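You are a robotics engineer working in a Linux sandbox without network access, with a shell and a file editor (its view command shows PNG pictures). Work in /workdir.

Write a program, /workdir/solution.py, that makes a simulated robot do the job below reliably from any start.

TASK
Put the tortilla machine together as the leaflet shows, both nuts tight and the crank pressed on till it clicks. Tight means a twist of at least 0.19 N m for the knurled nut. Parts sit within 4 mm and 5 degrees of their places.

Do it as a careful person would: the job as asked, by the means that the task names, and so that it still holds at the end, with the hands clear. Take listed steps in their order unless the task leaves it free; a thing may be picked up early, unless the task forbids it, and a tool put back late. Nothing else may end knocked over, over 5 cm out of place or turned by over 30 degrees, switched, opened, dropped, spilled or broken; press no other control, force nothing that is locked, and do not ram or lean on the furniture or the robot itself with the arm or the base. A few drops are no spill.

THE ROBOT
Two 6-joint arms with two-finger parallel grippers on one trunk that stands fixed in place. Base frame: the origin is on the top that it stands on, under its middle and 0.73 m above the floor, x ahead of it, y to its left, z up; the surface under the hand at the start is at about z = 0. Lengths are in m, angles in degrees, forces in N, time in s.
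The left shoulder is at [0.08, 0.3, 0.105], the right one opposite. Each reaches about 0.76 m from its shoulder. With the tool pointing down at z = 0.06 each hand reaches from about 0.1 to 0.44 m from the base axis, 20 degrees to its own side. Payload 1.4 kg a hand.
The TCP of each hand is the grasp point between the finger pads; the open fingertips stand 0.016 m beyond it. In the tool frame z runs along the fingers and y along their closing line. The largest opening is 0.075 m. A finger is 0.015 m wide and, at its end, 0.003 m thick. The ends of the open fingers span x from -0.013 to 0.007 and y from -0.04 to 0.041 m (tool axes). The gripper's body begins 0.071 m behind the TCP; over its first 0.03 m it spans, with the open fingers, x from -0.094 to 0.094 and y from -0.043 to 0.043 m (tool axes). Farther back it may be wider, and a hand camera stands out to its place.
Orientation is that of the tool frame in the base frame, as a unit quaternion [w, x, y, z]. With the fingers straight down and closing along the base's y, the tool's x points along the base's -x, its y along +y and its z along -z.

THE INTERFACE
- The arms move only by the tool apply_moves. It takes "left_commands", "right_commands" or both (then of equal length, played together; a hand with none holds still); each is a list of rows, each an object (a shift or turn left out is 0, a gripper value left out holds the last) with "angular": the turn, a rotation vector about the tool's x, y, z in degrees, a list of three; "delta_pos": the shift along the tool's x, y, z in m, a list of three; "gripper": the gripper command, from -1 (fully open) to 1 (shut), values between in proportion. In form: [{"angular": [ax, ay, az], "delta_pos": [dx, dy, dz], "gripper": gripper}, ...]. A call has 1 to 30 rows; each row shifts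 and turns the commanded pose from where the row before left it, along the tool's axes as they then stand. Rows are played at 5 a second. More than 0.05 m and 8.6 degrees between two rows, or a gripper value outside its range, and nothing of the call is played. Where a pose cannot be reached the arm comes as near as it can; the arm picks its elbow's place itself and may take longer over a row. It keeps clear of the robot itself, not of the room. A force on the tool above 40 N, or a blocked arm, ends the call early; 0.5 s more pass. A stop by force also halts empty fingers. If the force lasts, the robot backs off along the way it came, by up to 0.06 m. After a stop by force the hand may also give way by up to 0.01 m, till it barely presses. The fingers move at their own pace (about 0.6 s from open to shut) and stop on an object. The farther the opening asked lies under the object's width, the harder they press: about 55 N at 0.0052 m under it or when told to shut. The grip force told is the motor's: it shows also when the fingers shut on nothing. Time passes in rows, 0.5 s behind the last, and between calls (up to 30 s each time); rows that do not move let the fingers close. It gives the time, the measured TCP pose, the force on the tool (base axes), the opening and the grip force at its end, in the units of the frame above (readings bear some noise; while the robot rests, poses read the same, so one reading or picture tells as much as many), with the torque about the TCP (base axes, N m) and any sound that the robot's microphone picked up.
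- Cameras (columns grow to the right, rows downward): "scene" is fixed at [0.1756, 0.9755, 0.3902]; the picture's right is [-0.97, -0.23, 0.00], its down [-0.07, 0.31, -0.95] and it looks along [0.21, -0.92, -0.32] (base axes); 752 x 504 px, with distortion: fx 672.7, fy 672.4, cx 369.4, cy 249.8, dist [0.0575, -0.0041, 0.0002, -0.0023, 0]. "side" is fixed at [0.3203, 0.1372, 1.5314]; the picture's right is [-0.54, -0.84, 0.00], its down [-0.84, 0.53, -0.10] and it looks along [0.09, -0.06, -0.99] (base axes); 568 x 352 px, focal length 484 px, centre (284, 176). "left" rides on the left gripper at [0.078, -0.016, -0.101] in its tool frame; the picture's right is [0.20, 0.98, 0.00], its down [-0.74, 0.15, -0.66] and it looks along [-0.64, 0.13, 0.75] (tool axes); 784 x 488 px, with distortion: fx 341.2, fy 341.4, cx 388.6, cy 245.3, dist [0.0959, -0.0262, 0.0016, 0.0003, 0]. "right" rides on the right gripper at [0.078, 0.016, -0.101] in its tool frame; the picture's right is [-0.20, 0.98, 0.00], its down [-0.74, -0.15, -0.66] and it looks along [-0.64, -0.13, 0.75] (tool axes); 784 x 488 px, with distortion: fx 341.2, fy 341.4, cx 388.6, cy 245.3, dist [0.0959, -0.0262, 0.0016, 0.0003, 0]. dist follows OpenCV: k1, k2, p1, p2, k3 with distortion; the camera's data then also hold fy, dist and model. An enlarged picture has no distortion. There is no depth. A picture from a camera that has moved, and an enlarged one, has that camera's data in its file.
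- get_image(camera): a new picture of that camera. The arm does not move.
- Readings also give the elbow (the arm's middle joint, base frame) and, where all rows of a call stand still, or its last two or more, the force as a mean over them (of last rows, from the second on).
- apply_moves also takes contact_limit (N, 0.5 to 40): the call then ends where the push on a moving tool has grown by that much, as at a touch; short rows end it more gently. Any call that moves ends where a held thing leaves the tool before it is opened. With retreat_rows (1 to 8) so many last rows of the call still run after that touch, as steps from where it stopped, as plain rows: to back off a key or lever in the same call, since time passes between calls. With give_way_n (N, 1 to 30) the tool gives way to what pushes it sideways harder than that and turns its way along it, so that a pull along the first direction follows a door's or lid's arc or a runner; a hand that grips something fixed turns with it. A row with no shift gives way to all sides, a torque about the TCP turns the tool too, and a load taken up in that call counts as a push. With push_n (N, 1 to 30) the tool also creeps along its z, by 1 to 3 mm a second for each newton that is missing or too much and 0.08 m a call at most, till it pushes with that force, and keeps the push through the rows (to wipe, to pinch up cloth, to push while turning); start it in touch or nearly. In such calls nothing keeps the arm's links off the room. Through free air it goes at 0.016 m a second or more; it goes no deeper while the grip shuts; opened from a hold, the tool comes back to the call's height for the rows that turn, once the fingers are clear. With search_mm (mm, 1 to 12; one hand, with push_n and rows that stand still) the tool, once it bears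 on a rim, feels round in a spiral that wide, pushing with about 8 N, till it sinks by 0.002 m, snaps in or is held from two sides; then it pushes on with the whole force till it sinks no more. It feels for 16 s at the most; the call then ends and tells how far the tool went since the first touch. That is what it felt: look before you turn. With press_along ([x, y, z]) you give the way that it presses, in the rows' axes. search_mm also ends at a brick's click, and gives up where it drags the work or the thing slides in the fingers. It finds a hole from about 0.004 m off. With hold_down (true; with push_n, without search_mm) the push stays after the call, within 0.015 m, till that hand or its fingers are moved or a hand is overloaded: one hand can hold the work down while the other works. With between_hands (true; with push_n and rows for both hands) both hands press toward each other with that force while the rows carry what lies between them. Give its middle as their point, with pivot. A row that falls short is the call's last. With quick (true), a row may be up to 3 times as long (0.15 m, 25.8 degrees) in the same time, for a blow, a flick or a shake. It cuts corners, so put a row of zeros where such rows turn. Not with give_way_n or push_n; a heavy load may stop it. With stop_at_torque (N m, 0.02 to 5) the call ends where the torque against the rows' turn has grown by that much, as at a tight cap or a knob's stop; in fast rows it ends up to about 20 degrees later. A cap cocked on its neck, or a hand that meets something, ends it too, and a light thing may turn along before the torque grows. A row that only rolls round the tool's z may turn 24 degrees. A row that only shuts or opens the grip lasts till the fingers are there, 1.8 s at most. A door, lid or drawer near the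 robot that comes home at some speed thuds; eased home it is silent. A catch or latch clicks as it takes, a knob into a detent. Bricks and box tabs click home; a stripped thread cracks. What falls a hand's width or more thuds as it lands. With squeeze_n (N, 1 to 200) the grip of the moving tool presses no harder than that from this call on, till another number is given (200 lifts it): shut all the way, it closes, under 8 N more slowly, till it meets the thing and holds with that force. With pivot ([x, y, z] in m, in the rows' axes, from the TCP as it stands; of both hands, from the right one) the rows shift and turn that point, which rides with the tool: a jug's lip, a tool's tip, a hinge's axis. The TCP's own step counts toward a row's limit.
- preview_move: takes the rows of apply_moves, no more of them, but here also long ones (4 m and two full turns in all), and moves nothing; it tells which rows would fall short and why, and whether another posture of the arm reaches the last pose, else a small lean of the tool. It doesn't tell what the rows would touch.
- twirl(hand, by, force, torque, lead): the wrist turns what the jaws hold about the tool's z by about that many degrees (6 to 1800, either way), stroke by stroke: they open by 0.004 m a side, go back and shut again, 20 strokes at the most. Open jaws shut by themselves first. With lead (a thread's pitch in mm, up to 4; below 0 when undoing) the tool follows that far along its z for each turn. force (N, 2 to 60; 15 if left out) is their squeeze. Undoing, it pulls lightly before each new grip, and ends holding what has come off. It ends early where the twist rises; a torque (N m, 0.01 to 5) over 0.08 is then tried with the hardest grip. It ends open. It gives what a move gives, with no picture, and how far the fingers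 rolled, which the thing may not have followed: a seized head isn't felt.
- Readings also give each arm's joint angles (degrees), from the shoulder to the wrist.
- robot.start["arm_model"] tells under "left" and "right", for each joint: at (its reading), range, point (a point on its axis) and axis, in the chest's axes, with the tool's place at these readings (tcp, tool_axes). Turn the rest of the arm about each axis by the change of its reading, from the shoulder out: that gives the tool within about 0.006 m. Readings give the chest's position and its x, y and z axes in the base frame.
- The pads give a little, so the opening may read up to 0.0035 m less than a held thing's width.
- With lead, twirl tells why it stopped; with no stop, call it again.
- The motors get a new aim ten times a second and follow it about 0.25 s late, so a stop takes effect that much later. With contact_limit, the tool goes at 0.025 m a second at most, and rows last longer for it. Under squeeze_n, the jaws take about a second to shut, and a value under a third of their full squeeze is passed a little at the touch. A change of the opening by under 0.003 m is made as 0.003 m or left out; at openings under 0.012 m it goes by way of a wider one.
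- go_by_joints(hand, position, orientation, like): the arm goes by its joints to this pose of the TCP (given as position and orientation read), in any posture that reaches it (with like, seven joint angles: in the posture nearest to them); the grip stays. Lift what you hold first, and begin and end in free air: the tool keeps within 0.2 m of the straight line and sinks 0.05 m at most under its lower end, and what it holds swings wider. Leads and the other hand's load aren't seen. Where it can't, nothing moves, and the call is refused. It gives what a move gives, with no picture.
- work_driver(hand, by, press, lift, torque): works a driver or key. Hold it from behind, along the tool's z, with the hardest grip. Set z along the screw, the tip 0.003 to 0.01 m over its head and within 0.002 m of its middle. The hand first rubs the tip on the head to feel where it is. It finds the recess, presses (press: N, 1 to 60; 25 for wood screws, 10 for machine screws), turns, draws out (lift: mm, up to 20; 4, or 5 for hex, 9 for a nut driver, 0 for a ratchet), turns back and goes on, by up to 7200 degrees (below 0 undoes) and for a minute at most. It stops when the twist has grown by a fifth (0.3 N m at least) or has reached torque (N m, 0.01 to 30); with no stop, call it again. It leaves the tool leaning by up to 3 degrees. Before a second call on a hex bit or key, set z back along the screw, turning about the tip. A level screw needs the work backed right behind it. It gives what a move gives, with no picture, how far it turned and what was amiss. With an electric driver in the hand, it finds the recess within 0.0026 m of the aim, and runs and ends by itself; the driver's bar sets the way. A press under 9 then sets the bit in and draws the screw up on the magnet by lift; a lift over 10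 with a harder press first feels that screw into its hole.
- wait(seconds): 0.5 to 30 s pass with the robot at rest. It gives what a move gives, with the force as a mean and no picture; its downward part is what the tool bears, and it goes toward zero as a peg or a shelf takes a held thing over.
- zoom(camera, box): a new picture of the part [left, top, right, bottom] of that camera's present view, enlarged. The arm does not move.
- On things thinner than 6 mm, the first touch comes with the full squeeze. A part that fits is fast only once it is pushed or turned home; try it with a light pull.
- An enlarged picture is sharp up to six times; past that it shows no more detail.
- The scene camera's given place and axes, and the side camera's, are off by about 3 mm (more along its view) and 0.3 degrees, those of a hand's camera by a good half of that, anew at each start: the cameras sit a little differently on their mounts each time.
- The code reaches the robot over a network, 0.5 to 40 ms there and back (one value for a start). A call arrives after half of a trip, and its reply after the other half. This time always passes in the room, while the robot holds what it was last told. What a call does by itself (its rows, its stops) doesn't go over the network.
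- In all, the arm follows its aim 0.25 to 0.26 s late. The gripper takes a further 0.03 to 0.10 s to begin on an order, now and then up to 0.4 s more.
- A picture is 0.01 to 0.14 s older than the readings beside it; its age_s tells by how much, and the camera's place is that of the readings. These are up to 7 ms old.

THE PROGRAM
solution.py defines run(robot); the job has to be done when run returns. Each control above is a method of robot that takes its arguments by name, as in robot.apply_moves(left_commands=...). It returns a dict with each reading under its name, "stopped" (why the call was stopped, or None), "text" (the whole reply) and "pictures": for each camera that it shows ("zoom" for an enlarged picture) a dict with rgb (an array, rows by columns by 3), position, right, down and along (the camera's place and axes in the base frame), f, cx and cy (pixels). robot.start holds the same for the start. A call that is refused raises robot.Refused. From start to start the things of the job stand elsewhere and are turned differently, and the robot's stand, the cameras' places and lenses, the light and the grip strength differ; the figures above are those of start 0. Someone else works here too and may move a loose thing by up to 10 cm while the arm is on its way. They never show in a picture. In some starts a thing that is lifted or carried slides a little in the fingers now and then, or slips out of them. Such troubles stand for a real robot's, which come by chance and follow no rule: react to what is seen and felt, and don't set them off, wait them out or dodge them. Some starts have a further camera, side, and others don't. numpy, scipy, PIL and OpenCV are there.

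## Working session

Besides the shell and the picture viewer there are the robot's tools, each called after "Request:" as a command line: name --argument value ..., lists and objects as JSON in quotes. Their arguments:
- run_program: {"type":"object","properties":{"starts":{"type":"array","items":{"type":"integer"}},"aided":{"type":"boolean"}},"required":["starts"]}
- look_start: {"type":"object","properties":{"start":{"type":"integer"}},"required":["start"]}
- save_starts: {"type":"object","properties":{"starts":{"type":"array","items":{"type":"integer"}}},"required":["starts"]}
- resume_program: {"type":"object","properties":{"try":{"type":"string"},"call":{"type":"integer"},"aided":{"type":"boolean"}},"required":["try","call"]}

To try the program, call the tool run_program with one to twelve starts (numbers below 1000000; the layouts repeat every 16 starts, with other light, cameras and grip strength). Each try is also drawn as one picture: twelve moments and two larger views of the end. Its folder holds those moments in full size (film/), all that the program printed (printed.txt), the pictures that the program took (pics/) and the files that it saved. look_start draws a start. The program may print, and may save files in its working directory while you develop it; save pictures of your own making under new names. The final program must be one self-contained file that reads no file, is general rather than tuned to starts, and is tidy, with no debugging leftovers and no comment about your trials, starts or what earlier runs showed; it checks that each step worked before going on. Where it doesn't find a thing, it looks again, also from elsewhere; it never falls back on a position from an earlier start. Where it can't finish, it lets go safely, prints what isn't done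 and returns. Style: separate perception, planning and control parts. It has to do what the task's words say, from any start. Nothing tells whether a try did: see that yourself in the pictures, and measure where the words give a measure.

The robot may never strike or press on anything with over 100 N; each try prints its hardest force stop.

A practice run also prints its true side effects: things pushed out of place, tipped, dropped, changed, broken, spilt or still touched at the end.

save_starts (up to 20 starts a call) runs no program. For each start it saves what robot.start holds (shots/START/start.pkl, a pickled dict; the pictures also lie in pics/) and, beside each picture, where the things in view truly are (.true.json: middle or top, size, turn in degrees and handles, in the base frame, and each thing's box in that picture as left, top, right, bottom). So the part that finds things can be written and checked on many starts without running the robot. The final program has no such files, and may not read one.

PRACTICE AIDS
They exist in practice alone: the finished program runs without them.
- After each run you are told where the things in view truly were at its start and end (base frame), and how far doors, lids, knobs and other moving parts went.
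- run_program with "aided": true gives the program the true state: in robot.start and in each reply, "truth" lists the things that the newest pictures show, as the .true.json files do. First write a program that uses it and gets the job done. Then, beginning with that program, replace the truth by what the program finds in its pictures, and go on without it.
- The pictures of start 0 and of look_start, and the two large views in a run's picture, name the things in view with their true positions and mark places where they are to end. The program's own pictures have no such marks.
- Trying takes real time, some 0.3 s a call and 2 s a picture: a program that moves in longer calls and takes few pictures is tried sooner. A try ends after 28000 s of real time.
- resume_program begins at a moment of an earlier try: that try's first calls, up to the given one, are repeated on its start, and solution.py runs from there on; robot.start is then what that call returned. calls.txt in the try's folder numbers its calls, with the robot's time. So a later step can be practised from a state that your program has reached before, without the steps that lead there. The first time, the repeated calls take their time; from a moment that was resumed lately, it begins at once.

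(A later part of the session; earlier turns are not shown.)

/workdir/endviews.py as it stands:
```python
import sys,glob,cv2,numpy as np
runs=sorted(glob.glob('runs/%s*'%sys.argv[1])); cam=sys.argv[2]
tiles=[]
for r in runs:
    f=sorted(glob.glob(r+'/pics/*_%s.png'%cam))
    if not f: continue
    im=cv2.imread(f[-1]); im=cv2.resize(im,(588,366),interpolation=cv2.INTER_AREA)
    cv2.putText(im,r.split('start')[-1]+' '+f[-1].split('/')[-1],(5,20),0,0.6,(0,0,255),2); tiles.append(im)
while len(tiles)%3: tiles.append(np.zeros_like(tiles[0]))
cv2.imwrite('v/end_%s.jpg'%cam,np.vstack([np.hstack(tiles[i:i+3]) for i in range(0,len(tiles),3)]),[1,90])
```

View /workdir/v/a.jpg

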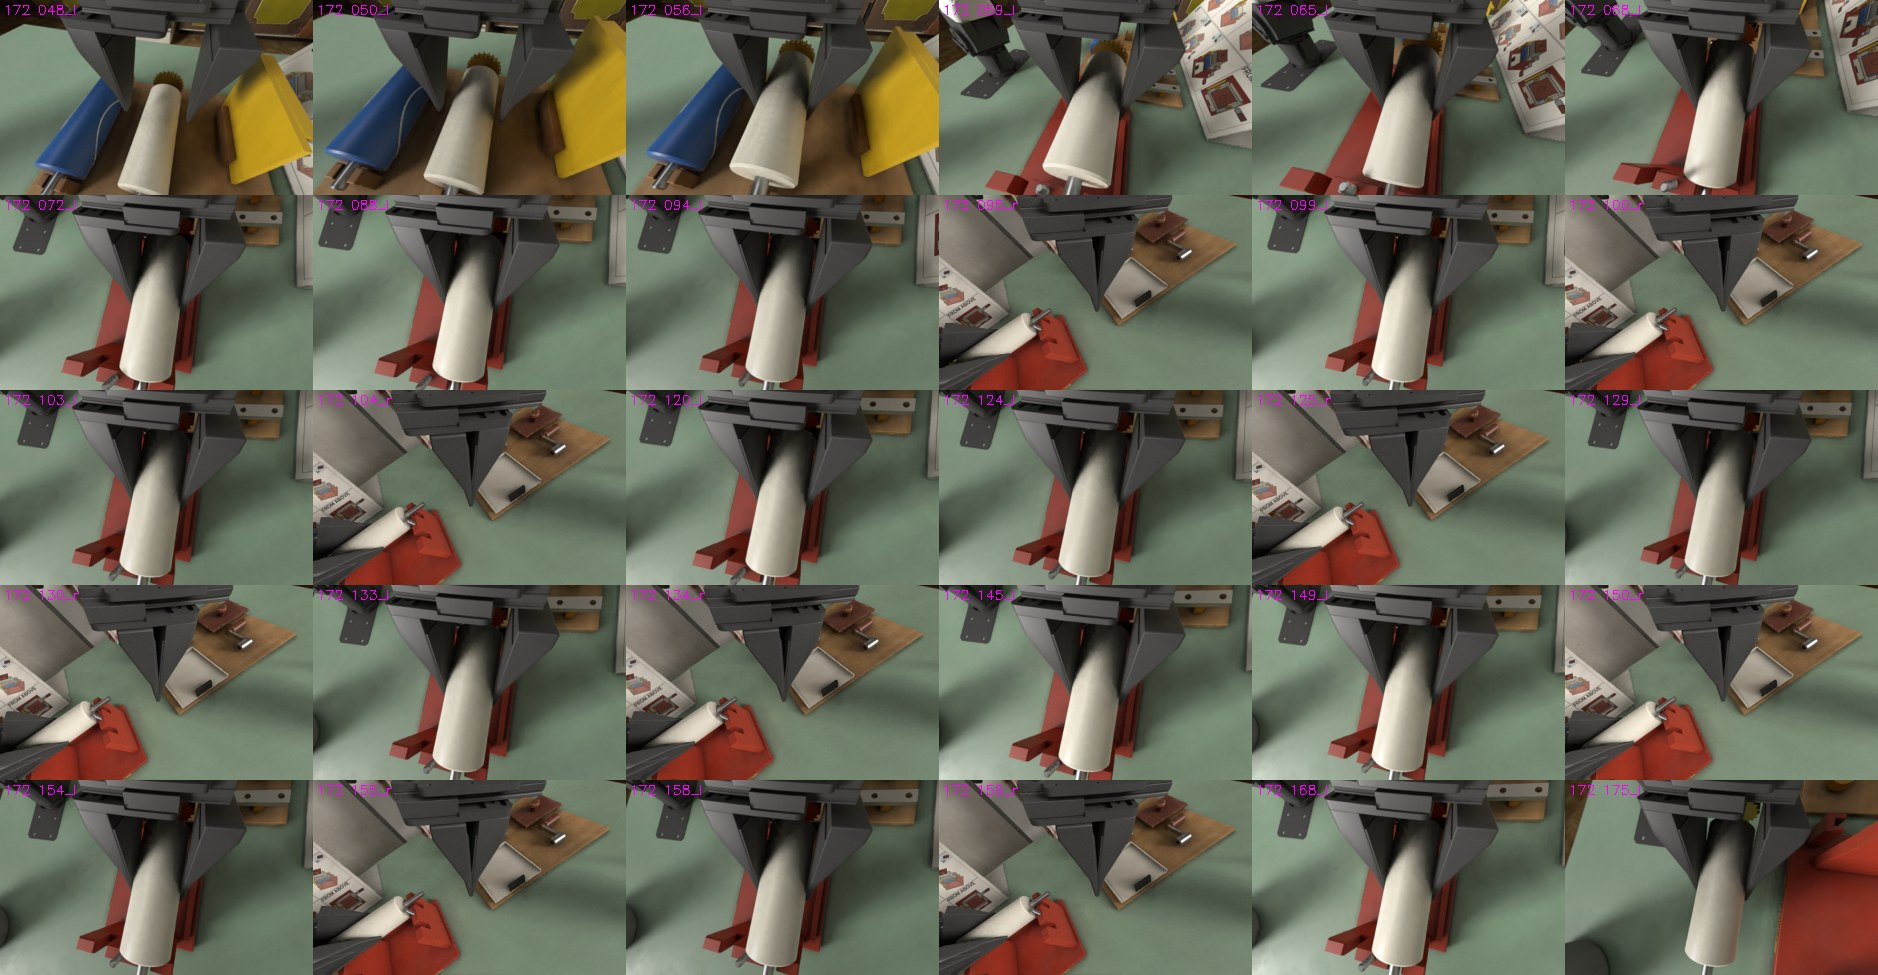

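```bash
cd /workdir; cmp solution.py sol_built_057.py && echo same; python tidy.py; python endviews.py 058 right; grep -n "^import\|^from" solution.py; echo ---; grep -n -i "open(\|pickle\|truth\|imwrite\|imread\|np.load\|np.save\|TODO\|debug" solution.py; echo ---; grep -n "print(" solution.py; echo ---; grep -n "^# [A-Z]" solution.py; head -20 solution.py; for d in runs/057_start* runs/058_start*; do echo "$d: $(tr '\n' '|' < $d/printed.txt | cut -c1-200)"; done
```

```text
same
once only: []
attrs never read set()
lines >120: 0 >130: 0 max 120
[]
7:import contextlib
8:import functools
9:import itertools
11:import cv2
12:import numpy as np
13:from scipy.spatial import ConvexHull
14:from scipy.spatial.transform import Rotation
---
---
2719:            print(f"{seat.name}: {trouble}")
2754:                print(trouble)
2763:            print(trouble)
2770:    print("Not done: " + ", ".join(undone) if undone else "The tortilla machine is put together.")
---
24:# Geometry: poses and solids
231:# Models: the parts (in millimetres) and how the leaflet puts them together
233:# The machine's axes: origin on the table midway between the side walls, x from the
401:# Models: the arms
497:# Perception: matching a model to one picture
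502:# Hue (degrees in Lab), its spread, and the range of saturation of each coloured tone.
809:# Perception: where arms, cameras and things are believed to be
988:# Perception: finding things and keeping track of them
1332:# Planning: clearance and paths
1548:# Planning: grips
1952:# Control: moving the hands and taking pictures
2082:# Control: handling single parts
2515:# Control: the leaflet's steps
"""Assembles the tortilla machine.

The arms' readings are some millimetres and degrees off, so every grasp and every
fit is steered by the hand cameras: solid models of the parts and of the frame are
matched to the edges in the pictures, and the hand is moved by what is left over.
"""
import contextlib
import functools
import itertools

import cv2
import numpy as np
from scipy.spatial import ConvexHull
from scipy.spatial.transform import Rotation

cv2.setNumThreads(1)

MM = 0.001
HANDS = ("left", "right")
EX, EY, EZ = np.eye(3)
runs/057_start170: crank: the crank is not where it was|The tortilla machine is put together.|
runs/057_start171: nut: the left hand was stopped (stopped in row 6 (left hand): the held thing left the tool; the commanded pose is now the measured one)|The tortilla machine is put together.|
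runs/057_start172: white roller: the white roller does not go in|bearing bar: the bearing bar is not where it was|The tortilla machine is put together.|
runs/057_start173: The tortilla machine is put together.|
runs/057_start174: The tortilla machine is put together.|
runs/057_start175: The tortilla machine is put together.|
runs/057_start176: The tortilla machine is put together.|
runs/057_start177: The tortilla machine is put together.|
runs/057_start178: nut: the nut is not where it was|The tortilla machine is put together.|
runs/058_start179: The tortilla machine is put together.|
runs/058_start180: The tortilla machine is put together.|
runs/058_start181: The tortilla machine is put together.|
```

View /workdir/v/end_right.jpg

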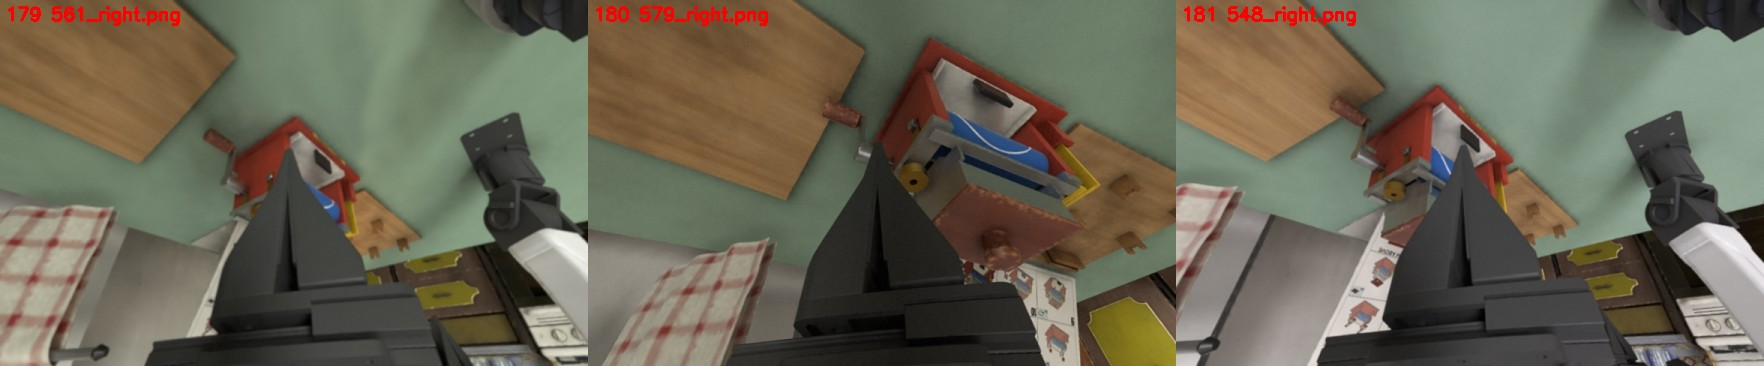

